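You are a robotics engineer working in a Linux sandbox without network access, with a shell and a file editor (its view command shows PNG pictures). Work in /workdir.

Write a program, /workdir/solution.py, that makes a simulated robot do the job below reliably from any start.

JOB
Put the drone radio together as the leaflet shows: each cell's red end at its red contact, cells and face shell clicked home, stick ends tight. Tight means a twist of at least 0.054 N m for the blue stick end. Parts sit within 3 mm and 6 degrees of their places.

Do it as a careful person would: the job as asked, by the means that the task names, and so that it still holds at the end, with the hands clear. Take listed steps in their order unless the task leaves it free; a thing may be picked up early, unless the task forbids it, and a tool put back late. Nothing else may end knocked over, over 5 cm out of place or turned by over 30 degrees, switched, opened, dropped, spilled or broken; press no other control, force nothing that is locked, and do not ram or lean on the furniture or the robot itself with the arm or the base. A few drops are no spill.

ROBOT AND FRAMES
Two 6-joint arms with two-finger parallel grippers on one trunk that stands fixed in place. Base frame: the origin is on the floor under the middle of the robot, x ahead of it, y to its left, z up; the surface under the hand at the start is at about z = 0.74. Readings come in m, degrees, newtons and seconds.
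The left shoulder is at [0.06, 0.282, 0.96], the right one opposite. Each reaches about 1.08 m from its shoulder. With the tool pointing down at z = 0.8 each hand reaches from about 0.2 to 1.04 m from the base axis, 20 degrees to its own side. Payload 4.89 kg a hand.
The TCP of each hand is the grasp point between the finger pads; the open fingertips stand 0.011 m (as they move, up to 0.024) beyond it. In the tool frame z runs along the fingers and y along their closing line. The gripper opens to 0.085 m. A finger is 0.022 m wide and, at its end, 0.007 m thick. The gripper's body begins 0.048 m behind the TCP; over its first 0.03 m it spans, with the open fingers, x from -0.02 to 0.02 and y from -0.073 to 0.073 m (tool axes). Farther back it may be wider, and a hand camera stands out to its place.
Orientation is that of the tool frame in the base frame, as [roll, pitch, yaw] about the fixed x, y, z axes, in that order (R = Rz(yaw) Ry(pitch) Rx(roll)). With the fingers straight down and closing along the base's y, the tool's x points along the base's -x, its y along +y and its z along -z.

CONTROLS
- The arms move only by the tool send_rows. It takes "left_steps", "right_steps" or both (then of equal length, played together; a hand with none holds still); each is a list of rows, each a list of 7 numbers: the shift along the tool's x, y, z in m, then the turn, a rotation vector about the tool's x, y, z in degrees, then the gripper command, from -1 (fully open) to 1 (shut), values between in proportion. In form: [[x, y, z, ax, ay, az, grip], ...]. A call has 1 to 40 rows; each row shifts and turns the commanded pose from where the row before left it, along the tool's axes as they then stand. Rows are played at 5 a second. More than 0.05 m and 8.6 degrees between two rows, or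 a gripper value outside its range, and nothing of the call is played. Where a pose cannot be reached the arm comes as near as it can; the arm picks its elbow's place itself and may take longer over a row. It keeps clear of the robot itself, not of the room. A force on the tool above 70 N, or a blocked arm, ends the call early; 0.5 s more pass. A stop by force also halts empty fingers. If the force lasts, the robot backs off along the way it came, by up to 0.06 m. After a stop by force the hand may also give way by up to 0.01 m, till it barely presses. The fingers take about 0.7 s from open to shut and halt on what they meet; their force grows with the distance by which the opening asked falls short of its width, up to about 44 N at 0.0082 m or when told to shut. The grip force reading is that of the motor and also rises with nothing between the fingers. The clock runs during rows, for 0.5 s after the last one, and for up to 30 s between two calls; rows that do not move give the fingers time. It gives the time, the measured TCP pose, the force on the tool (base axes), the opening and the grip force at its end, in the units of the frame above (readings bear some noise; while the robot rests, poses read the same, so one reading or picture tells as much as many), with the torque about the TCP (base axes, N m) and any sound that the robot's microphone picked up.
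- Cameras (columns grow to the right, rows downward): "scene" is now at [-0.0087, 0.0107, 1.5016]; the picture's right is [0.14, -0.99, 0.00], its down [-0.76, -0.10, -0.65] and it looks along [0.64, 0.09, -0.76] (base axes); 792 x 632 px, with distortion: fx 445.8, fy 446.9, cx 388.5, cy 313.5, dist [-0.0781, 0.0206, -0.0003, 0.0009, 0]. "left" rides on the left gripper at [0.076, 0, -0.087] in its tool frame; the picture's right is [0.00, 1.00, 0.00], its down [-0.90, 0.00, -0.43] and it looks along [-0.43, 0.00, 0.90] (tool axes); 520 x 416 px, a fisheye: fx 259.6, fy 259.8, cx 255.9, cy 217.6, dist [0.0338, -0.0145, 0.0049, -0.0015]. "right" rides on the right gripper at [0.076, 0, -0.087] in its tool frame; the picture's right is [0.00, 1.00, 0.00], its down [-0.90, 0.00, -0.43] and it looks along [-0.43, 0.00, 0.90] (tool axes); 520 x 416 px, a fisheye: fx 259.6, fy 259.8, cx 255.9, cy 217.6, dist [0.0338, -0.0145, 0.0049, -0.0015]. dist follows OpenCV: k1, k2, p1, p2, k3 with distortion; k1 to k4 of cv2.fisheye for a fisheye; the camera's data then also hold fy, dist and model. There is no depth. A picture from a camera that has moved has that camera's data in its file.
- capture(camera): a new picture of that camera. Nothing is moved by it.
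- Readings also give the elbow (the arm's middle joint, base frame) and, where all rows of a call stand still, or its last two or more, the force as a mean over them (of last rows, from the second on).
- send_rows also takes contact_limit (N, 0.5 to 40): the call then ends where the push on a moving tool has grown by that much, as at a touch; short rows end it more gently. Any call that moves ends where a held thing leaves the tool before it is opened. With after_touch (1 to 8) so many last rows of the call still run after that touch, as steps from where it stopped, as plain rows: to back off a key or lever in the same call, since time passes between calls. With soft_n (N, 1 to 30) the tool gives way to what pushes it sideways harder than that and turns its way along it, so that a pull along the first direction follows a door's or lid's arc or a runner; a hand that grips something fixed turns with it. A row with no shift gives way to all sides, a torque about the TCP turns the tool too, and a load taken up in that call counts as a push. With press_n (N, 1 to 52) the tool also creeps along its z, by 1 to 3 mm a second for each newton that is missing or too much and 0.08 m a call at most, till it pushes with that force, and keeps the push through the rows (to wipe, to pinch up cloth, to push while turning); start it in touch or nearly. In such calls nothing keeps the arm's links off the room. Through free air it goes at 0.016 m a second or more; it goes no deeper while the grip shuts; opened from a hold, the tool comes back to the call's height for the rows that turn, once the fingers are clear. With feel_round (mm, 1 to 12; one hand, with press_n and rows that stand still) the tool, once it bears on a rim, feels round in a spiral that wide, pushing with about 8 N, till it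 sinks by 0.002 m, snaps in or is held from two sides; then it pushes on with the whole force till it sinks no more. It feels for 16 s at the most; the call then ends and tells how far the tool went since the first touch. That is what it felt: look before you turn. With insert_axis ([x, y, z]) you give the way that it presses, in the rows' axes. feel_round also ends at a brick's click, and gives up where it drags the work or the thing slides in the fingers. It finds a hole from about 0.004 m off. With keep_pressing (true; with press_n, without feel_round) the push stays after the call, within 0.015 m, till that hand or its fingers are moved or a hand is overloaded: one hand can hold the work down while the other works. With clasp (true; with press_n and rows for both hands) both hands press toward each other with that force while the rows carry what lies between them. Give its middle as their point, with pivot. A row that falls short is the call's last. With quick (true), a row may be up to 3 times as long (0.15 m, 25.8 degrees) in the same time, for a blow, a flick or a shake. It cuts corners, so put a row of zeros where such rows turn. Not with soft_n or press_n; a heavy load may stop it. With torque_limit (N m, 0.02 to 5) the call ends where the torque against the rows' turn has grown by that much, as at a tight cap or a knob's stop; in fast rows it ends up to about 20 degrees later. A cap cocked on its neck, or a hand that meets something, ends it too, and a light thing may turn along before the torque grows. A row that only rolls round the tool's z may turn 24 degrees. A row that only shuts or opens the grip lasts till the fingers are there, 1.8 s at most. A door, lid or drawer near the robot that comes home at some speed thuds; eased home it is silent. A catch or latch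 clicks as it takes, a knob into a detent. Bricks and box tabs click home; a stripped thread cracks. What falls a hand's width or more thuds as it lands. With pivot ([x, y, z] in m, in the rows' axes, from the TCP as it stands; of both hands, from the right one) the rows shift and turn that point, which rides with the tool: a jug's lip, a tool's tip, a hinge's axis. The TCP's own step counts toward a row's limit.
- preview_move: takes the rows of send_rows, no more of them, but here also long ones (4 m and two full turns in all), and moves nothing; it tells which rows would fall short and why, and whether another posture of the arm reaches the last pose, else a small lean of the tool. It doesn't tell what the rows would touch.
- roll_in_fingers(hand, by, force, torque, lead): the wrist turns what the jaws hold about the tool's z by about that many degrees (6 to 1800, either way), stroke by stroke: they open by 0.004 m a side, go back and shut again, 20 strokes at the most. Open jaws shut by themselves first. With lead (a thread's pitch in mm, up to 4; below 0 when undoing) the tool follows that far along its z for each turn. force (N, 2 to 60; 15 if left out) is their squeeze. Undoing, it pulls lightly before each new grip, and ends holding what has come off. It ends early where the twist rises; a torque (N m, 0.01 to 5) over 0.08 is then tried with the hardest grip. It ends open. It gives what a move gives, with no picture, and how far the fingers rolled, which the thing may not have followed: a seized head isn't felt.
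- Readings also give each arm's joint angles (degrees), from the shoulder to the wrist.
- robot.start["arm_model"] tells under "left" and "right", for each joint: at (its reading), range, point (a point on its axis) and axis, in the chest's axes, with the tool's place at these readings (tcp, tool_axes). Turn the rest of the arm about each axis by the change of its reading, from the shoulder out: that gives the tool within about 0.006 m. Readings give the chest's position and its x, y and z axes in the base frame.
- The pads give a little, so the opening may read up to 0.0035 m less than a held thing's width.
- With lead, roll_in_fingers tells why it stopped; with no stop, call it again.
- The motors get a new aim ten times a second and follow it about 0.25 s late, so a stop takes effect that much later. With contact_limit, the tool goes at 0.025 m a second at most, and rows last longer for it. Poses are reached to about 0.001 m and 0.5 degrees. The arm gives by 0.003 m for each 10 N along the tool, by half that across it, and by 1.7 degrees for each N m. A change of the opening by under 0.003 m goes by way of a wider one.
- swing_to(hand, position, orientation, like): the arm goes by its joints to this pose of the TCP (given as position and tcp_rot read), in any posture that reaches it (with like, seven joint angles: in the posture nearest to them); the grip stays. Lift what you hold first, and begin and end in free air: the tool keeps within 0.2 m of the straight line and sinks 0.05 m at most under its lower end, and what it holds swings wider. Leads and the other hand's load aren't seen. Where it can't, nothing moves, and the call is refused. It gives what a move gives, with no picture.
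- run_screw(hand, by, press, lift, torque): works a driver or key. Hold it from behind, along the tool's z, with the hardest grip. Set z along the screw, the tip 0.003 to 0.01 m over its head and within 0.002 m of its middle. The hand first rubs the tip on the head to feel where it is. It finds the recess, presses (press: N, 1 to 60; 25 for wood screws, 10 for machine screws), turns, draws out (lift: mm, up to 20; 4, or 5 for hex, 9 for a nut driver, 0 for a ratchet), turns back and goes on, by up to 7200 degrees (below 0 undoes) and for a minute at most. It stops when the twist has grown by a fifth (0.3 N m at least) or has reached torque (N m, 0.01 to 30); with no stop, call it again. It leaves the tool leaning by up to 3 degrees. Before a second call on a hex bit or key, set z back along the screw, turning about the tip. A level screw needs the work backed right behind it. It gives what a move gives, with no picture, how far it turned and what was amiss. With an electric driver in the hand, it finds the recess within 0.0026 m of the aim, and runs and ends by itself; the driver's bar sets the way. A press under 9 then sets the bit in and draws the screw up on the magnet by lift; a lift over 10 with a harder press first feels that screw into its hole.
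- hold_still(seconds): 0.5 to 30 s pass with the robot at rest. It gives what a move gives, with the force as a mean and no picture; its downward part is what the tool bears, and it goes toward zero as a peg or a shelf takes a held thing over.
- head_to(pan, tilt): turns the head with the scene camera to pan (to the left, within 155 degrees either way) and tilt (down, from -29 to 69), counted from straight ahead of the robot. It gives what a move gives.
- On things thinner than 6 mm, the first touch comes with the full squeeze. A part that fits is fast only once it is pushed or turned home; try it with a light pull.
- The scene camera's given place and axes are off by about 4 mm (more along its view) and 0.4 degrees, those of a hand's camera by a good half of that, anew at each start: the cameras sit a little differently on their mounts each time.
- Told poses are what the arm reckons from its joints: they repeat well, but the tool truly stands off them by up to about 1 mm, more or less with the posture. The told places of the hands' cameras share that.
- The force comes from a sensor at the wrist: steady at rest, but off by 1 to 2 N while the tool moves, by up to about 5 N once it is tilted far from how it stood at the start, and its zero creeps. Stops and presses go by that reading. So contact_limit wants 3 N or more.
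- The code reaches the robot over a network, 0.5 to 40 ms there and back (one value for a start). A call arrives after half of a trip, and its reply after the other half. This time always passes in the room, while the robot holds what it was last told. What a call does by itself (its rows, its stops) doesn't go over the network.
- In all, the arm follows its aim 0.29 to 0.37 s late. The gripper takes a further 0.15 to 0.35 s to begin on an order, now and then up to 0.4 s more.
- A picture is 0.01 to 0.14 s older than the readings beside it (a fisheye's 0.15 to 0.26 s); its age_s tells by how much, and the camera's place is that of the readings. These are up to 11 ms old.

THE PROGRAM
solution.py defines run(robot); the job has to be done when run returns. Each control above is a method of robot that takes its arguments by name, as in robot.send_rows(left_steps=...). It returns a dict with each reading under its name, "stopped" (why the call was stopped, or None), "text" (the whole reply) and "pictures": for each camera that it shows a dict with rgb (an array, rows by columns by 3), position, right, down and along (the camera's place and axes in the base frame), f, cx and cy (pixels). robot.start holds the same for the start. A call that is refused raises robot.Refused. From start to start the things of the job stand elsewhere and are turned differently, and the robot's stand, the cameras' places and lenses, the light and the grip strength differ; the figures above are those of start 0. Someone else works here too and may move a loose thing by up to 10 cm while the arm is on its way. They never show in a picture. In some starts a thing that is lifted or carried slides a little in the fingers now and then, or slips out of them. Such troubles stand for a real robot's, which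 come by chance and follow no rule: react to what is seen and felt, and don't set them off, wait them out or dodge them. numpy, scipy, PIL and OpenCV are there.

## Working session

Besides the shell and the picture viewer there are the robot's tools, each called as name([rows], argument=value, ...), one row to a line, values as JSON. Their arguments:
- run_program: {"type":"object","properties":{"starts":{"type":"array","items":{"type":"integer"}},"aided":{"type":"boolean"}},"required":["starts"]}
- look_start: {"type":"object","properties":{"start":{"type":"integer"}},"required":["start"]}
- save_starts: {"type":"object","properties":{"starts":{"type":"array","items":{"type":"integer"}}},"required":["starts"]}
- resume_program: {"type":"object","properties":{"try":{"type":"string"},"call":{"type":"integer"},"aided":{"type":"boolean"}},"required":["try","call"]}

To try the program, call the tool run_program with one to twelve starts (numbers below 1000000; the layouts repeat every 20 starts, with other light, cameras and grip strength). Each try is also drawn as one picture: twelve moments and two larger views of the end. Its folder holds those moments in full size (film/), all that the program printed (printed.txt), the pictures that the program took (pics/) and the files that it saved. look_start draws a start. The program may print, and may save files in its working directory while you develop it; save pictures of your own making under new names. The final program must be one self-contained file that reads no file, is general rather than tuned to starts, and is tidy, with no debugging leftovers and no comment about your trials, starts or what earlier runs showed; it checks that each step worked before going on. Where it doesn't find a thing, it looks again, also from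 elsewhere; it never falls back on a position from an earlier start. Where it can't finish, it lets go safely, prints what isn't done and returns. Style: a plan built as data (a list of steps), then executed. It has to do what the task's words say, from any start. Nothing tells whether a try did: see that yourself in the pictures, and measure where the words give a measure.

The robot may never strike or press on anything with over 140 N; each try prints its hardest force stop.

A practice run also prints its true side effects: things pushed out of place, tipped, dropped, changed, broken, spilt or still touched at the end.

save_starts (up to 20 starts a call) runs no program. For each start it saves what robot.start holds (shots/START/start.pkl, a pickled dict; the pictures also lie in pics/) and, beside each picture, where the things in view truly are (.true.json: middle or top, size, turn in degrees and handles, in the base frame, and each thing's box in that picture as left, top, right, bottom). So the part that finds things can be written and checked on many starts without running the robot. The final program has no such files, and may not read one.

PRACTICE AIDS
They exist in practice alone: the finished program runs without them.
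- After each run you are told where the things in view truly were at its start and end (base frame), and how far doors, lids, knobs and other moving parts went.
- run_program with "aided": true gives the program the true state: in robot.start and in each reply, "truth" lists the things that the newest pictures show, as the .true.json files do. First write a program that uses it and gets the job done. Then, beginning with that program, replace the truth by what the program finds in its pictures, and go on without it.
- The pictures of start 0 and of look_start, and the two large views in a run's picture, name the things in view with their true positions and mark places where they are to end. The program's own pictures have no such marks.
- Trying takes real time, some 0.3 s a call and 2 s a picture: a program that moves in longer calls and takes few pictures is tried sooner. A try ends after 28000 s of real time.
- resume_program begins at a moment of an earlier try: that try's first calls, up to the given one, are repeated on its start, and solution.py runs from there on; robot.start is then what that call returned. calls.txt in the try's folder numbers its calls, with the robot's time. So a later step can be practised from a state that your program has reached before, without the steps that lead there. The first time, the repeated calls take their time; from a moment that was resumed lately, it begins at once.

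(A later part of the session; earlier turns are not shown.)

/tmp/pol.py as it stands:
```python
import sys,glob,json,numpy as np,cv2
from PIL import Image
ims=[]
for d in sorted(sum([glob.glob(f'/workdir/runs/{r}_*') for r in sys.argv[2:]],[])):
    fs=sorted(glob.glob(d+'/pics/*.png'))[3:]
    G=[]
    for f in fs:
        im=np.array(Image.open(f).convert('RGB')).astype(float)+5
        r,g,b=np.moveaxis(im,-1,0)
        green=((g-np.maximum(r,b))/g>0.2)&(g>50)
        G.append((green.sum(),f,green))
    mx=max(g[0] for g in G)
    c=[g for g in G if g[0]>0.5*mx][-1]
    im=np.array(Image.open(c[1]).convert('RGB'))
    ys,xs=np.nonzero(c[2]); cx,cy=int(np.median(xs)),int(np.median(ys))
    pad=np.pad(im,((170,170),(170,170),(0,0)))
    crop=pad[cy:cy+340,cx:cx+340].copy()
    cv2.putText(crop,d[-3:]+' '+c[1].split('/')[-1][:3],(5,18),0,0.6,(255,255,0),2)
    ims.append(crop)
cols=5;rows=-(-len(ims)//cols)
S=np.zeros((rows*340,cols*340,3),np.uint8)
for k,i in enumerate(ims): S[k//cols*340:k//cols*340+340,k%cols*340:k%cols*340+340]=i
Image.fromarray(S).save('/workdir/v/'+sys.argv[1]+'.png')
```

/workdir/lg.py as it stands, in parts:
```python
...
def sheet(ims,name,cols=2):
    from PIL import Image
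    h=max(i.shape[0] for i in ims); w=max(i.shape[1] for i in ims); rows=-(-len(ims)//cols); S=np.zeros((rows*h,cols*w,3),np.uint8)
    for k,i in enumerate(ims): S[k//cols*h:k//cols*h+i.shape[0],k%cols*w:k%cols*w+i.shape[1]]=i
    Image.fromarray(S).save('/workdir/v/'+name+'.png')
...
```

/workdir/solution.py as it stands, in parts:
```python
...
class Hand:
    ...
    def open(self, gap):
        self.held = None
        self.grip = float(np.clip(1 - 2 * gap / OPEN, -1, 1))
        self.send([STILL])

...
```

View /workdir/v/a.png

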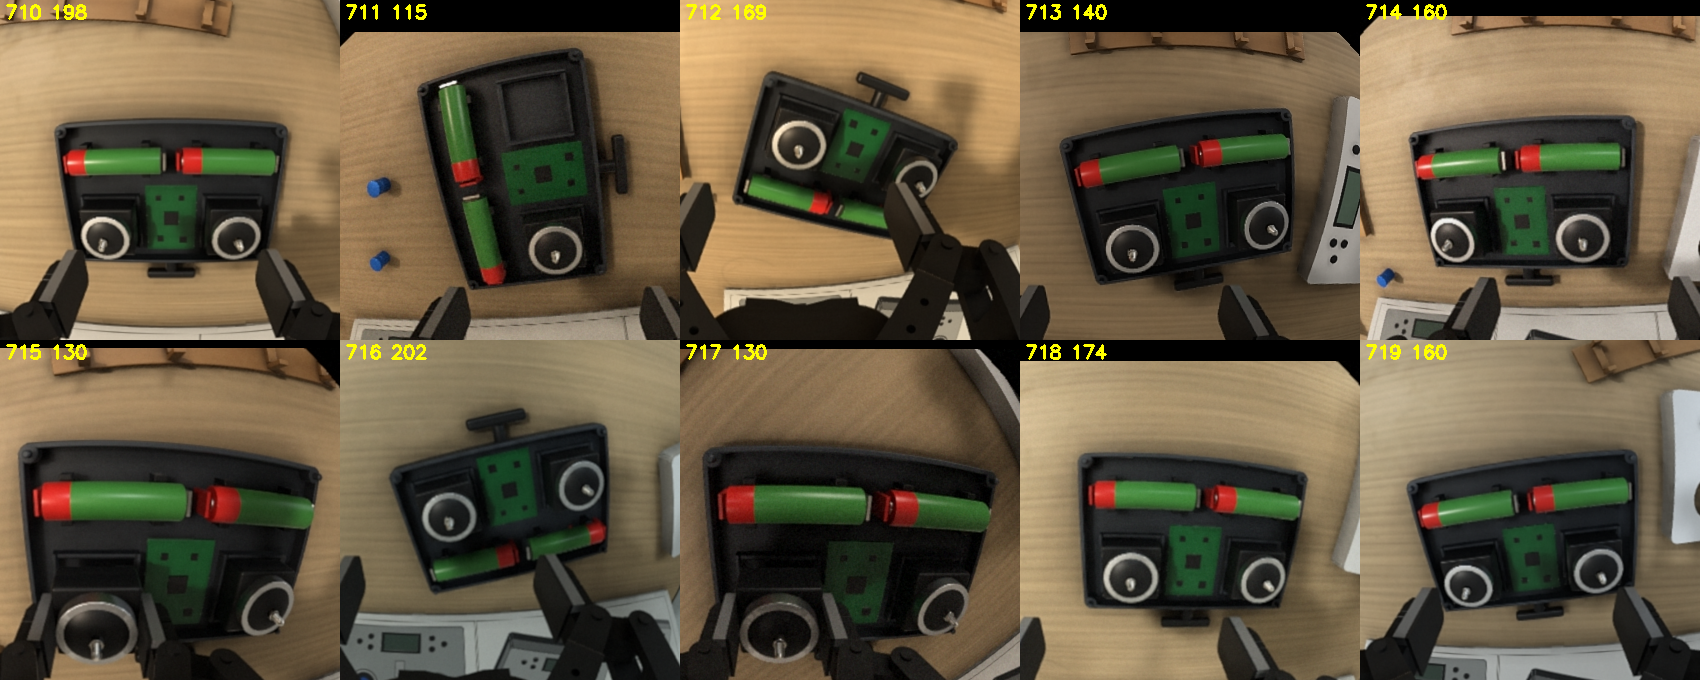

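View /workdir/v/b.png

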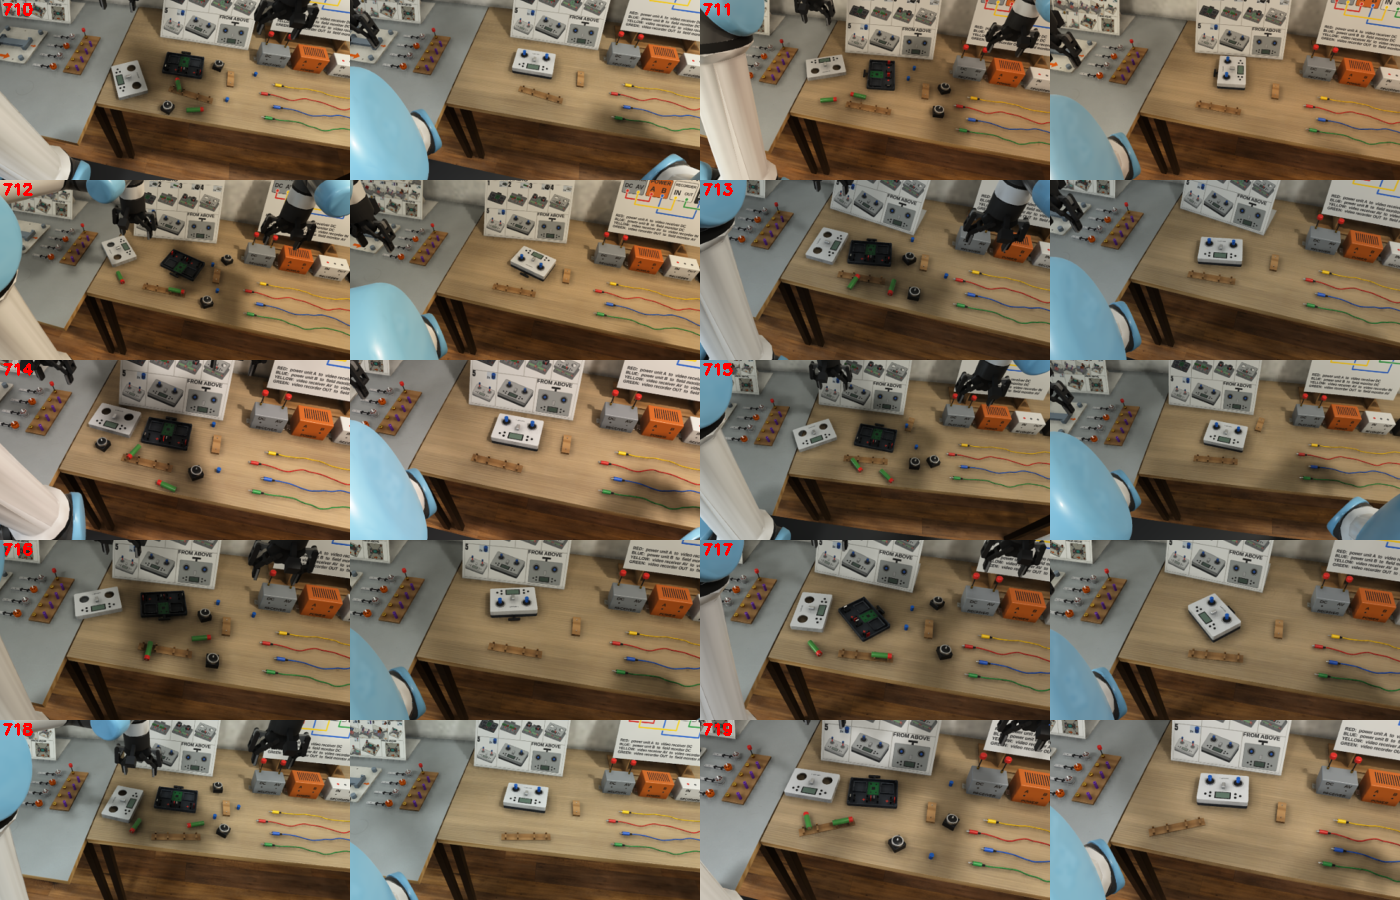

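run_program(starts=[720,721,722,723,724,725,726,727,728,729])

```text
start 720: the program ran to its end; ended at 680 s after 263 calls; force stops 0; side effects: none; picture: runs/051_start720/film.png
truly, at the start (base frame, m): radio back shell middle [0.662, 0.094, 0.751], turned -177.0 degrees; stick gimbal middle [0.682, -0.222, 0.762], turned 78.0 degrees; stick gimbal middle [0.704, -0.019, 0.762], turned -87.0 degrees; lithium cell middle [0.517, 0.072, 0.757], turned 82.0 degrees; lithium cell middle [0.596, -0.033, 0.749], turned -73.0 degrees; radio face shell middle [0.624, 0.272, 0.757], turned -5.0 degrees; blue stick end middle [0.664, -0.077, 0.749], turned -37.0 degrees; blue stick end middle [0.742, -0.082, 0.749], turned -132.0 degrees; green plug middle [0.51, -0.28, 0.746], turned 180.0 degrees; blue plug middle [0.565, -0.317, 0.746], turned 180.0 degrees; red plug middle [0.62, -0.272, 0.746], turned 180.0 degrees; yellow plug middle [0.675, -0.33, 0.746], turned 180.0 degrees; peg block middle [0.67, -0.135, 0.747], turned -90.0 degrees; purple spacer middle [0.588, 0.511, 0.763], turned -90.0 degrees; purple spacer middle [0.638, 0.511, 0.763], turned -90.0 degrees; cell rest middle [0.509, 0.021, 0.749], turned -98.0 degrees
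truly, at the end (base frame, m): radio back shell middle [0.662, 0.093, 0.751], turned -179.0 degrees; stick gimbal middle [0.71, 0.082, 0.766], turned 90.0 degrees; stick gimbal middle [0.614, 0.08, 0.766], turned -90.0 degrees; radio face shell middle [0.662, 0.103, 0.771], turned -179.0 degrees; blue stick end middle [0.614, 0.08, 0.79], turned -33.0 degrees; blue stick end middle [0.71, 0.082, 0.79], turned -126.0 degrees; purple spacer middle [0.588, 0.511, 0.763], turned -90.0 degrees; brass thumb nut middle [0.588, 0.559, 0.753], turned -90.0 degrees; orange motor arm middle [0.583, 0.674, 0.757], turned -90.0 degrees; purple spacer middle [0.638, 0.511, 0.763], turned -90.0 degrees; brass thumb nut middle [0.638, 0.559, 0.753], turned -90.0 degrees; green plug middle [0.51, -0.28, 0.746], turned 180.0 degrees; blue plug middle [0.565, -0.317, 0.746], turned 180.0 degrees
The radio is together.

start 721: the program ran to its end; ended at 697 s after 271 calls; force stops 0; side effects: none; picture: runs/051_start721/film.png
truly, at the start (base frame, m): radio back shell middle [0.616, 0.103, 0.751], turned -93.0 degrees; stick gimbal middle [0.452, -0.012, 0.762], turned 36.0 degrees; stick gimbal middle [0.58, -0.025, 0.762], turned 177.0 degrees; lithium cell middle [0.419, 0.191, 0.749], turned 88.0 degrees; lithium cell middle [0.435, 0.073, 0.751], turned -170.0 degrees; radio face shell middle [0.59, 0.363, 0.757], turned 148.0 degrees; blue stick end middle [0.735, 0.158, 0.749], turned -25.0 degrees; blue stick end middle [0.689, -0.105, 0.749], turned 179.0 degrees; peg block middle [0.62, -0.085, 0.747], turned -90.0 degrees; red plug middle [0.57, -0.222, 0.746], turned -180.0 degrees; purple spacer middle [0.638, 0.561, 0.763], turned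 -90.0 degrees; purple spacer middle [0.688, 0.561, 0.763], turned -90.0 degrees; yellow plug middle [0.625, -0.28, 0.746], turned -180.0 degrees; purple spacer middle [0.588, 0.561, 0.763], turned -90.0 degrees; red antenna middle [0.738, 0.609, 0.777], turned -90.0 degrees; purple spacer middle [0.538, 0.561, 0.763], turned -90.0 degrees
truly, at the end (base frame, m): radio back shell middle [0.617, 0.102, 0.751], turned -94.0 degrees; stick gimbal middle [0.625, 0.053, 0.766], turned -5.0 degrees; stick gimbal middle [0.631, 0.149, 0.766], turned 176.0 degrees; radio face shell middle [0.607, 0.102, 0.771], turned -94.0 degrees; blue stick end middle [0.625, 0.053, 0.79], turned -24.0 degrees; blue stick end middle [0.631, 0.149, 0.79], turned 176.0 degrees; purple spacer middle [0.538, 0.561, 0.763], turned -90.0 degrees; brass thumb nut middle [0.538, 0.609, 0.753], turned -90.0 degrees; purple spacer middle [0.588, 0.561, 0.763], turned -90.0 degrees; brass thumb nut middle [0.588, 0.609, 0.753], turned -90.0 degrees; orange motor arm middle [0.533, 0.724, 0.757], turned -90.0 degrees; purple spacer middle [0.638, 0.561, 0.763], turned -90.0 degrees; brass thumb nut middle [0.638, 0.609, 0.753], turned -90.0 degrees; peg board middle [0.638, 0.585, 0.747], turned -90.0 degrees
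mount the left cell: the cell slipped out of the fingers
The radio is together.

start 722: the program ran to its end; ended at 754 s after 274 calls; force stops 0; side effects: none; picture: runs/051_start722/film.png
truly, at the start (base frame, m): radio back shell middle [0.668, 0.097, 0.751], turned -104.0 degrees; stick gimbal middle [0.517, -0.169, 0.762], turned 140.0 degrees; stick gimbal middle [0.54, -0.022, 0.762], turned 74.0 degrees; lithium cell middle [0.495, 0.238, 0.751], turned 177.0 degrees; lithium cell middle [0.478, -0.013, 0.749], turned 87.0 degrees; radio face shell middle [0.631, 0.301, 0.757], turned -2.0 degrees; blue stick end middle [0.607, -0.213, 0.749], turned 62.0 degrees; blue stick end middle [0.782, -0.136, 0.749], turned 36.0 degrees; red plug middle [0.57, -0.222, 0.746], turned 180.0 degrees; blue plug middle [0.515, -0.267, 0.746], turned 180.0 degrees; yellow plug middle [0.625, -0.28, 0.746], turned 180.0 degrees; green plug middle [0.46, -0.23, 0.746], turned 180.0 degrees; cell rest middle [0.475, 0.178, 0.749], turned -71.0 degrees; peg block middle [0.62, -0.085, 0.747], turned -90.0 degrees; radio leaflet middle [0.893, 0.152, 0.873], turned -96.0 degrees; purple spacer middle [0.538, 0.561, 0.763], turned -90.0 degrees
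truly, at the end (base frame, m): radio back shell middle [0.67, 0.099, 0.751], turned -105.0 degrees; stick gimbal middle [0.668, 0.05, 0.766], turned 164.0 degrees; stick gimbal middle [0.693, 0.142, 0.766], turned 74.0 degrees; radio face shell middle [0.66, 0.102, 0.771], turned -105.0 degrees; blue stick end middle [0.693, 0.142, 0.79], turned 63.0 degrees; blue stick end middle [0.668, 0.05, 0.79], turned -22.0 degrees; purple spacer middle [0.538, 0.561, 0.763], turned -90.0 degrees; brass thumb nut middle [0.538, 0.609, 0.753], turned -90.0 degrees; purple spacer middle [0.588, 0.561, 0.763], turned -90.0 degrees; brass thumb nut middle [0.588, 0.609, 0.753], turned -90.0 degrees; orange motor arm middle [0.533, 0.724, 0.757], turned -90.0 degrees; purple spacer middle [0.638, 0.561, 0.763], turned -90.0 degrees; brass thumb nut middle [0.638, 0.609, 0.753], turned -90.0 degrees; peg board middle [0.638, 0.585, 0.747], turned -90.0 degrees; silver motor arm middle [0.598, 0.724, 0.757], turned -90.0 degrees
mount the right stick end: the hand met something
The radio is together.

start 723: the program ran to its end; ended at 685 s after 262 calls; force stops 0; side effects: none; picture: runs/051_start723/film.png
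truly, at the start (base frame, m): radio back shell middle [0.701, 0.036, 0.751], turned -65.0 degrees; stick gimbal middle [0.557, -0.155, 0.762], turned -48.0 degrees; stick gimbal middle [0.863, -0.214, 0.762], turned 35.0 degrees; lithium cell middle [0.53, 0.243, 0.749], turned 16.0 degrees; lithium cell middle [0.509, -0.026, 0.751], turned -14.0 degrees; radio face shell middle [0.717, 0.283, 0.757], turned -73.0 degrees; blue stick end middle [0.669, -0.137, 0.749], turned 3.0 degrees; blue stick end middle [0.735, -0.121, 0.749], turned -105.0 degrees; red plug middle [0.62, -0.322, 0.746], turned 180.0 degrees; cell rest middle [0.536, 0.019, 0.749], turned -86.0 degrees; green plug middle [0.51, -0.33, 0.746], turned 180.0 degrees; blue plug middle [0.565, -0.367, 0.746], turned 180.0 degrees; purple spacer middle [0.638, 0.461, 0.763], turned -90.0 degrees; purple spacer middle [0.688, 0.461, 0.763], turned -90.0 degrees; peg block middle [0.67, -0.185, 0.747], turned -90.0 degrees; purple spacer middle [0.588, 0.461, 0.763], turned -90.0 degrees
truly, at the end (base frame, m): radio back shell middle [0.702, 0.035, 0.751], turned -67.0 degrees; stick gimbal middle [0.693, 0.083, 0.766], turned -68.0 degrees; stick gimbal middle [0.731, -0.005, 0.766], turned 22.0 degrees; radio face shell middle [0.692, 0.03, 0.771], turned -67.0 degrees; blue stick end middle [0.693, 0.083, 0.79], turned 0.0 degrees; blue stick end middle [0.731, -0.005, 0.79], turned -105.0 degrees; purple spacer middle [0.588, 0.461, 0.763], turned -90.0 degrees; brass thumb nut middle [0.588, 0.509, 0.753], turned -90.0 degrees; orange motor arm middle [0.583, 0.624, 0.757], turned -90.0 degrees; green plug middle [0.51, -0.33, 0.746], turned 180.0 degrees; blue plug middle [0.565,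 -0.367, 0.746], turned 180.0 degrees; purple spacer middle [0.638, 0.461, 0.763], turned -90.0 degrees; brass thumb nut middle [0.638, 0.509, 0.753], turned -90.0 degrees
The radio is together.

start 724: the program ran to its end; ended at 651 s after 250 calls; force stops 0; side effects: none; picture: runs/051_start724/film.png
truly, at the start (base frame, m): radio back shell middle [0.723, 0.15, 0.751], turned -67.0 degrees; stick gimbal middle [0.588, 0.033, 0.762], turned -93.0 degrees; stick gimbal middle [0.726, -0.14, 0.762], turned 170.0 degrees; lithium cell middle [0.522, 0.398, 0.749], turned -94.0 degrees; lithium cell middle [0.512, 0.125, 0.751], turned -7.0 degrees; radio face shell middle [0.667, 0.379, 0.757], turned -118.0 degrees; blue stick end middle [0.537, -0.071, 0.749], turned -32.0 degrees; blue stick end middle [0.707, -0.01, 0.749], turned -124.0 degrees; blue plug middle [0.565, -0.217, 0.746], turned 180.0 degrees; green plug middle [0.51, -0.18, 0.746], turned 180.0 degrees; red plug middle [0.62, -0.172, 0.746], turned 180.0 degrees; yellow plug middle [0.675, -0.23, 0.746], turned 180.0 degrees; peg block middle [0.67, -0.035, 0.747], turned -90.0 degrees; cell rest middle [0.563, 0.171, 0.749], turned -108.0 degrees
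truly, at the end (base frame, m): radio back shell middle [0.723, 0.149, 0.751], turned -67.0 degrees; stick gimbal middle [0.715, 0.198, 0.766], turned -68.0 degrees; stick gimbal middle [0.752, 0.109, 0.766], turned -158.0 degrees; radio face shell middle [0.713, 0.145, 0.771], turned -67.0 degrees; blue stick end middle [0.715, 0.198, 0.79], turned -39.0 degrees; blue stick end middle [0.752, 0.109, 0.79], turned -126.0 degrees; purple spacer middle [0.588, 0.611, 0.763], turned -90.0 degrees; brass thumb nut middle [0.588, 0.659, 0.753], turned -90.0 degrees; purple spacer middle [0.638, 0.611, 0.763], turned -90.0 degrees
The radio is together.

start 725: the program ran to its end; ended at 651 s after 253 calls; force stops 0; side effects: none; picture: runs/051_start725/film.png
truly, at the start (base frame, m): radio back shell middle [0.624, 0.055, 0.751], turned -117.0 degrees; stick gimbal middle [0.694, -0.179, 0.762], turned -12.0 degrees; stick gimbal middle [0.476, -0.161, 0.762], turned 177.0 degrees; lithium cell middle [0.412, 0.261, 0.749], turned 176.0 degrees; lithium cell middle [0.466, -0.059, 0.749], turned -57.0 degrees; radio face shell middle [0.577, 0.359, 0.757], turned 101.0 degrees; blue stick end middle [0.589, -0.153, 0.759], turned 63.0 degrees; blue stick end middle [0.674, -0.125, 0.749], turned 30.0 degrees; blue plug middle [0.465, -0.317, 0.746], turned -180.0 degrees; red plug middle [0.52, -0.272, 0.746], turned -180.0 degrees; yellow plug middle [0.575, -0.33, 0.746], turned -180.0 degrees; green plug middle [0.41, -0.28, 0.746], turned -180.0 degrees; cell rest middle [0.435, 0.08, 0.749], turned -90.0 degrees; peg block middle [0.554, -0.148, 0.747], turned -83.0 degrees; radio leaflet middle [0.865, 0.072, 0.873], turned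 -85.0 degrees; purple spacer middle [0.538, 0.511, 0.763], turned -90.0 degrees
truly, at the end (base frame, m): radio back shell middle [0.626, 0.055, 0.751], turned -117.0 degrees; stick gimbal middle [0.658, 0.092, 0.766], turned -29.0 degrees; stick gimbal middle [0.614, 0.007, 0.766], turned 152.0 degrees; radio face shell middle [0.617, 0.06, 0.771], turned -117.0 degrees; blue stick end middle [0.658, 0.092, 0.79], turned 70.0 degrees; blue stick end middle [0.614, 0.007, 0.79], turned 31.0 degrees; purple spacer middle [0.488, 0.511, 0.763], turned -90.0 degrees; brass thumb nut middle [0.488, 0.559, 0.753], turned -90.0 degrees; purple spacer middle [0.538, 0.511, 0.763], turned -90.0 degrees; brass thumb nut middle [0.538, 0.559, 0.753], turned -90.0 degrees; orange motor arm middle [0.483, 0.674, 0.757], turned -90.0 degrees; purple spacer middle [0.588, 0.511, 0.763], turned -90.0 degrees; brass thumb nut middle [0.588, 0.559, 0.753], turned -90.0 degrees; blue plug middle [0.465, -0.317, 0.746], turned -180.0 degrees; silver motor arm middle [0.548, 0.674, 0.757], turned -90.0 degrees; peg board middle [0.588, 0.535, 0.747], turned -90.0 degrees
The radio is together.

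start 726: the program ran to its end; ended at 661 s after 250 calls; force stops 0; side effects: none; picture: runs/051_start726/film.png
truly, at the start (base frame, m): radio back shell middle [0.729, 0.092, 0.751], turned 8.0 degrees; stick gimbal middle [0.547, -0.089, 0.762], turned -13.0 degrees; stick gimbal middle [0.759, -0.032, 0.762], turned -179.0 degrees; lithium cell middle [0.561, 0.2, 0.749], turned -48.0 degrees; lithium cell middle [0.548, -0.008, 0.757], turned -90.0 degrees; radio face shell middle [0.748, 0.368, 0.757], turned 76.0 degrees; blue stick end middle [0.647, -0.058, 0.749], turned -101.0 degrees; blue stick end middle [0.617, -0.136, 0.749], turned -79.0 degrees; green plug middle [0.56, -0.28, 0.746], turned 180.0 degrees; blue plug middle [0.615, -0.317, 0.746], turned 180.0 degrees; red plug middle [0.67, -0.272, 0.746], turned 180.0 degrees; yellow plug middle [0.725, -0.33, 0.746], turned 180.0 degrees; cell rest middle [0.547, 0.044, 0.749], turned -90.0 degrees; peg block middle [0.72, -0.135, 0.747], turned -90.0 degrees; purple spacer middle [0.638, 0.511, 0.763], turned -90.0 degrees; purple spacer middle [0.688, 0.511, 0.763], turned -90.0 degrees
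truly, at the end (base frame, m): radio back shell middle [0.732, 0.092, 0.751], turned 8.0 degrees; stick gimbal middle [0.683, 0.097, 0.766], turned 6.0 degrees; stick gimbal middle [0.778, 0.11, 0.766], turned -174.0 degrees; radio face shell middle [0.733, 0.082, 0.771], turned 8.0 degrees; blue stick end middle [0.778, 0.11, 0.79], turned -104.0 degrees; blue stick end middle [0.683, 0.097, 0.79], turned -81.0 degrees; purple spacer middle [0.638, 0.511, 0.763], turned -90.0 degrees; brass thumb nut middle [0.638, 0.559, 0.753], turned -90.0 degrees
The radio is together.

start 727: the program ran to its end; ended at 657 s after 250 calls; force stops 0; side effects: none; picture: runs/051_start727/film.png
truly, at the start (base frame, m): radio back shell middle [0.579, 0.168, 0.751], turned -94.0 degrees; stick gimbal middle [0.425, -0.01, 0.762], turned -31.0 degrees; stick gimbal middle [0.42, -0.157, 0.762], turned 13.0 degrees; lithium cell middle [0.423, 0.291, 0.749], turned -89.0 degrees; lithium cell middle [0.414, 0.066, 0.751], turned -177.0 degrees; radio face shell middle [0.599, 0.419, 0.757], turned 79.0 degrees; blue stick end middle [0.537, 0.051, 0.749], turned -145.0 degrees; blue stick end middle [0.538, -0.045, 0.749], turned 34.0 degrees; purple spacer middle [0.638, 0.561, 0.763], turned -90.0 degrees; purple spacer middle [0.588, 0.561, 0.763], turned -90.0 degrees; red antenna middle [0.688, 0.609, 0.777], turned -90.0 degrees; purple spacer middle [0.538, 0.561, 0.763], turned -90.0 degrees; brass thumb nut middle [0.638, 0.609, 0.753], turned -90.0 degrees; peg board middle [0.588, 0.585, 0.747], turned -90.0 degrees; brass thumb nut middle [0.588, 0.609, 0.753], turned -90.0 degrees; purple spacer middle [0.488, 0.561, 0.763],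 turned -90.0 degrees
truly, at the end (base frame, m): radio back shell middle [0.58, 0.165, 0.751], turned -95.0 degrees; stick gimbal middle [0.595, 0.212, 0.766], turned -6.0 degrees; stick gimbal middle [0.587, 0.116, 0.766], turned -6.0 degrees; radio face shell middle [0.569, 0.166, 0.771], turned -95.0 degrees; blue stick end middle [0.587, 0.116, 0.79], turned -148.0 degrees; blue stick end middle [0.595, 0.212, 0.79], turned 28.0 degrees; purple spacer middle [0.488, 0.561, 0.763], turned -90.0 degrees; brass thumb nut middle [0.488, 0.609, 0.753], turned -90.0 degrees; purple spacer middle [0.538, 0.561, 0.763], turned -90.0 degrees; brass thumb nut middle [0.538, 0.609, 0.753], turned -90.0 degrees; orange motor arm middle [0.483, 0.724, 0.757], turned -90.0 degrees; purple spacer middle [0.588, 0.561, 0.763], turned -90.0 degrees; brass thumb nut middle [0.588, 0.609, 0.753], turned -90.0 degrees; peg board middle [0.588, 0.585, 0.747], turned -90.0 degrees; silver motor arm middle [0.548, 0.724, 0.757], turned -90.0 degrees; purple spacer middle [0.638, 0.561, 0.763], turned -90.0 degrees
The radio is together.

start 728: the program ran to its end; ended at 653 s after 249 calls; force stops 0; side effects: none; picture: runs/051_start728/film.png
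truly, at the start (base frame, m): radio back shell middle [0.612, 0.104, 0.751], turned -85.0 degrees; stick gimbal middle [0.612, -0.203, 0.762], turned -30.0 degrees; stick gimbal middle [0.506, -0.195, 0.762], turned -74.0 degrees; lithium cell middle [0.455, 0.085, 0.757], turned 72.0 degrees; lithium cell middle [0.46, -0.038, 0.749], turned 79.0 degrees; radio face shell middle [0.542, 0.372, 0.757], turned -122.0 degrees; blue stick end middle [0.641, -0.055, 0.749], turned -178.0 degrees; blue stick end middle [0.584, -0.088, 0.749], turned 169.0 degrees; yellow plug middle [0.575, -0.33, 0.746], turned -180.0 degrees; purple spacer middle [0.588, 0.511, 0.763], turned -90.0 degrees; purple spacer middle [0.638, 0.511, 0.763], turned -90.0 degrees; red plug middle [0.52, -0.272, 0.746], turned -180.0 degrees; purple spacer middle [0.538, 0.511, 0.763], turned -90.0 degrees; blue plug middle [0.465, -0.317, 0.746], turned -180.0 degrees; purple spacer middle [0.488, 0.511, 0.763], turned -90.0 degrees; radio leaflet middle [0.843, 0.081, 0.873], turned -101.0 degrees
truly, at the end (base frame, m): radio back shell middle [0.611, 0.105, 0.751], turned -86.0 degrees; stick gimbal middle [0.619, 0.153, 0.766], turned 3.0 degrees; stick gimbal middle [0.627, 0.058, 0.766], turned -86.0 degrees; radio face shell middle [0.601, 0.104, 0.771], turned -85.0 degrees; blue stick end middle [0.627, 0.058, 0.79], turned -170.0 degrees; blue stick end middle [0.619, 0.153, 0.79], turned 172.0 degrees; purple spacer middle [0.488, 0.511, 0.763], turned -90.0 degrees; brass thumb nut middle [0.488, 0.559, 0.753], turned -90.0 degrees; purple spacer middle [0.538, 0.511, 0.763], turned -90.0 degrees; brass thumb nut middle [0.538, 0.559, 0.753], turned -90.0 degrees; orange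 motor arm middle [0.483, 0.674, 0.757], turned -90.0 degrees; purple spacer middle [0.588, 0.511, 0.763], turned -90.0 degrees; brass thumb nut middle [0.588, 0.559, 0.753], turned -90.0 degrees; silver motor arm middle [0.548, 0.674, 0.757], turned -90.0 degrees; blue plug middle [0.465, -0.317, 0.746], turned -180.0 degrees; peg board middle [0.588, 0.535, 0.747], turned -90.0 degrees
The radio is together.

start 729: the program ran to its end; ended at 660 s after 250 calls; force stops 0; side effects: none; picture: runs/051_start729/film.png
truly, at the start (base frame, m): radio back shell middle [0.617, 0.132, 0.751], turned -101.0 degrees; stick gimbal middle [0.623, -0.135, 0.762], turned -160.0 degrees; stick gimbal middle [0.721, -0.018, 0.762], turned 99.0 degrees; lithium cell middle [0.449, 0.224, 0.751], turned 41.0 degrees; lithium cell middle [0.467, -0.001, 0.749], turned -151.0 degrees; radio face shell middle [0.601, 0.395, 0.757], turned 123.0 degrees; blue stick end middle [0.629, 0.005, 0.749], turned 174.0 degrees; blue stick end middle [0.668, -0.076, 0.749], turned 21.0 degrees; yellow plug middle [0.625, -0.23, 0.746], turned 180.0 degrees; red plug middle [0.57, -0.172, 0.746], turned 180.0 degrees; purple spacer middle [0.638, 0.611, 0.763], turned -90.0 degrees; purple spacer middle [0.688, 0.611, 0.763], turned -90.0 degrees; purple spacer middle [0.588, 0.611, 0.763], turned -90.0 degrees; blue plug middle [0.515, -0.217, 0.746], turned 180.0 degrees; purple spacer middle [0.538, 0.611, 0.763], turned -90.0 degrees; red antenna middle [0.738, 0.659, 0.777], turned -90.0 degrees
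truly, at the end (base frame, m): radio back shell middle [0.618, 0.131, 0.751], turned -102.0 degrees; stick gimbal middle [0.619, 0.082, 0.766], turned 167.0 degrees; stick gimbal middle [0.639, 0.176, 0.766], turned 77.0 degrees; radio face shell middle [0.608, 0.133, 0.771], turned -102.0 degrees; blue stick end middle [0.619, 0.082, 0.79], turned -178.0 degrees; blue stick end middle [0.639, 0.176, 0.79], turned 23.0 degrees; purple spacer middle [0.538, 0.611, 0.763], turned -90.0 degrees; brass thumb nut middle [0.538, 0.659, 0.753], turned -90.0 degrees; purple spacer middle [0.588, 0.611, 0.763], turned -90.0 degrees; brass thumb nut middle [0.588, 0.659, 0.753], turned -90.0 degrees; purple spacer middle [0.638, 0.611, 0.763], turned -90.0 degrees; orange motor arm middle [0.533, 0.774, 0.757], turned -90.0 degrees
The radio is together.
```

```bash
cd /workdir; python /tmp/pol.py a 051; python - <<'E'
from lg import *
from PIL import Image
ims=[]
for d in sorted(glob.glob('runs/051_*')):
    fs=sorted(glob.glob(d+'/film/*.png')); a=[np.array(Image.open(f).convert('RGB')) for f in (fs[0],fs[-1])]
    im=np.concatenate([x[110:290,150:500] for x in a],1).copy(); cv2.putText(im,d[-3:],(2,14),0,0.5,(255,0,0),2); ims.append(im)
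sheet(ims,'b',2)
E
cmp solution.py runs/051_start720/solution.py && cmp solution.py runs/050_start710/solution.py && echo same; grep -nE "^(import|from)|print\(" solution.py; grep -niE "\b(start [0-9]|trial|debug|todo|earlier run|truth)" solution.py; cat runs/05[01]_*/printed.txt | sed 's/^[^:]*: //' | sort | uniq -c
```

```text
same
6:import functools
7:import itertools
8:from collections import namedtuple
9:from dataclasses import dataclass, field, replace
11:import cv2
12:import numpy as np
13:from scipy.spatial.transform import Rotation
1409:                print(f'{title(step)}: {setback}')
1766:        print(f'The hands could not be drawn clear: {setback}')
1767:    print('Not done: ' + ', '.join(map(title, undone)) if undone else 'The radio is together.')
580:        def errors(trial):
581:            motion = nudged(guess, trial[:6], axes) @ inverse(pose)
584:                       nudged(view.told, trial[6:], view.told[:3, :3]) if calibrate else None)
753:                while (trial := merit(shifted(pose, sign * step * shift))) > best:
754:                    best, pose = trial, shifted(pose, sign * step * shift)
     20 The radio is together.
      2 the cell has to be taken afresh
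      2 the cell slipped out of the fingers
      2 the face shell slipped out of the fingers
      2 the fingers met something
      1 the fingers missed the cell
      1 the fingers missed the face shell
      1 the fingers missed the stick end
      2 the gimbal slipped out of the fingers
      1 the hand met something
```

View /workdir/v/a.png

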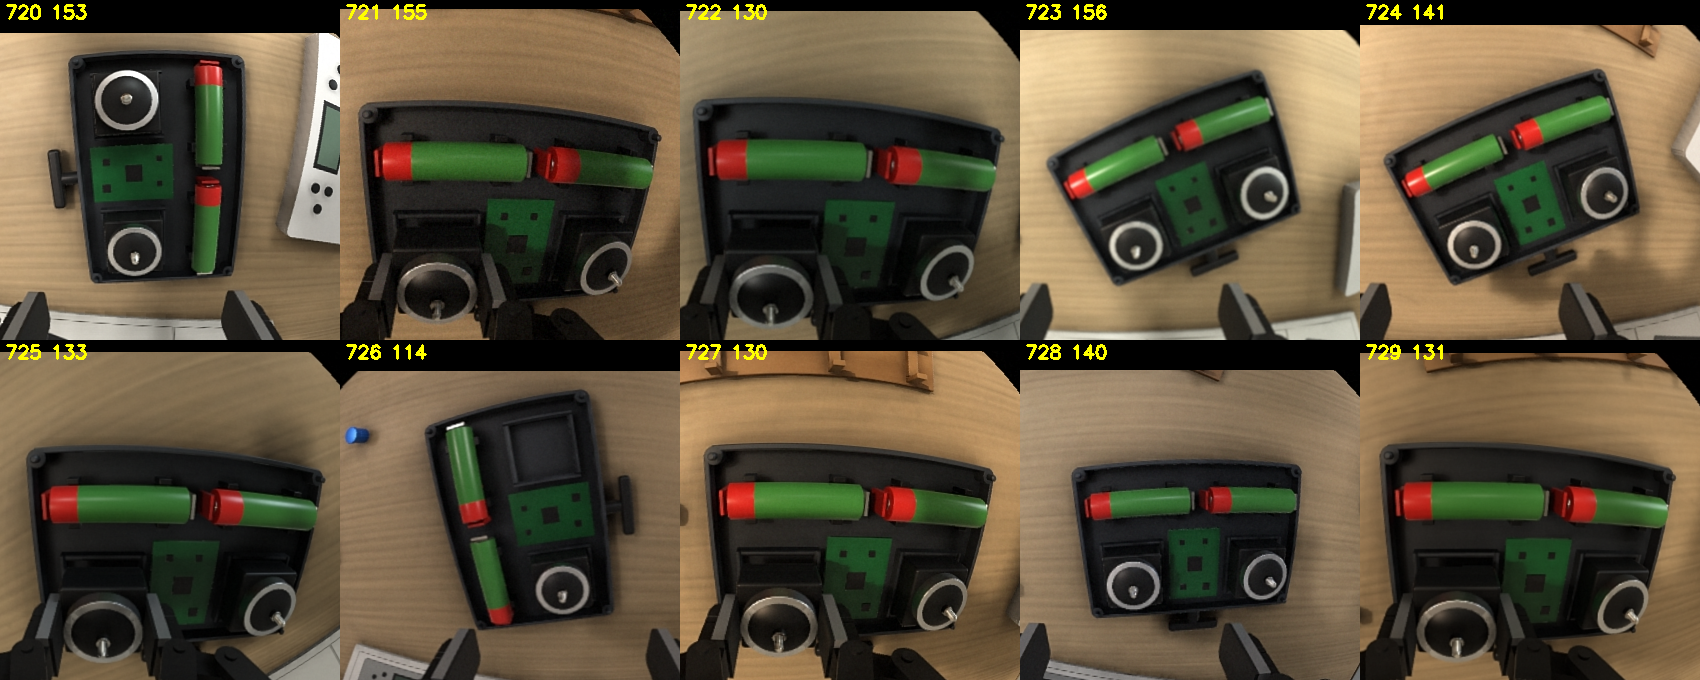

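View /workdir/v/b.png

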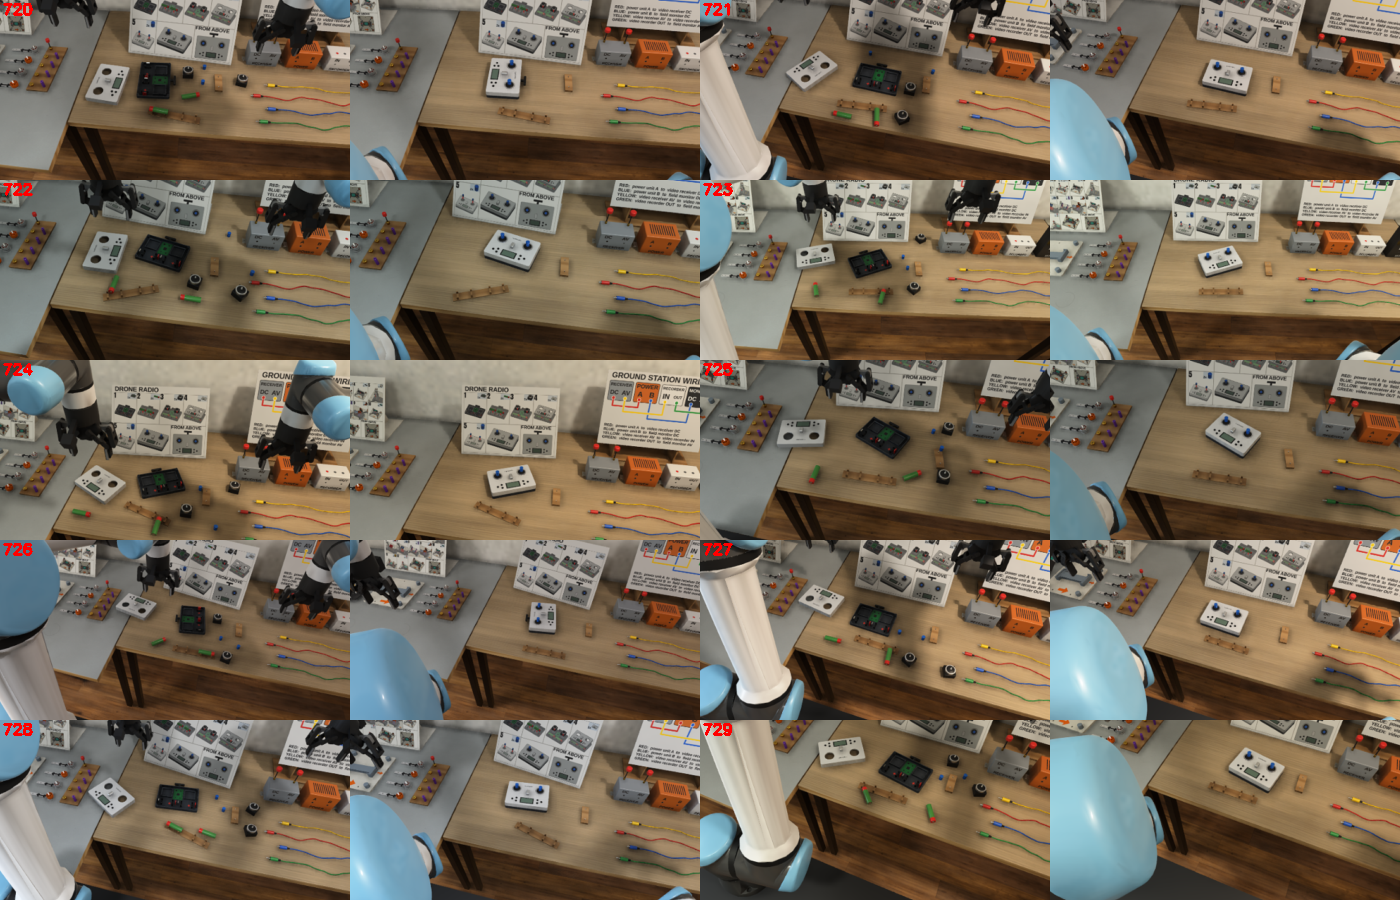

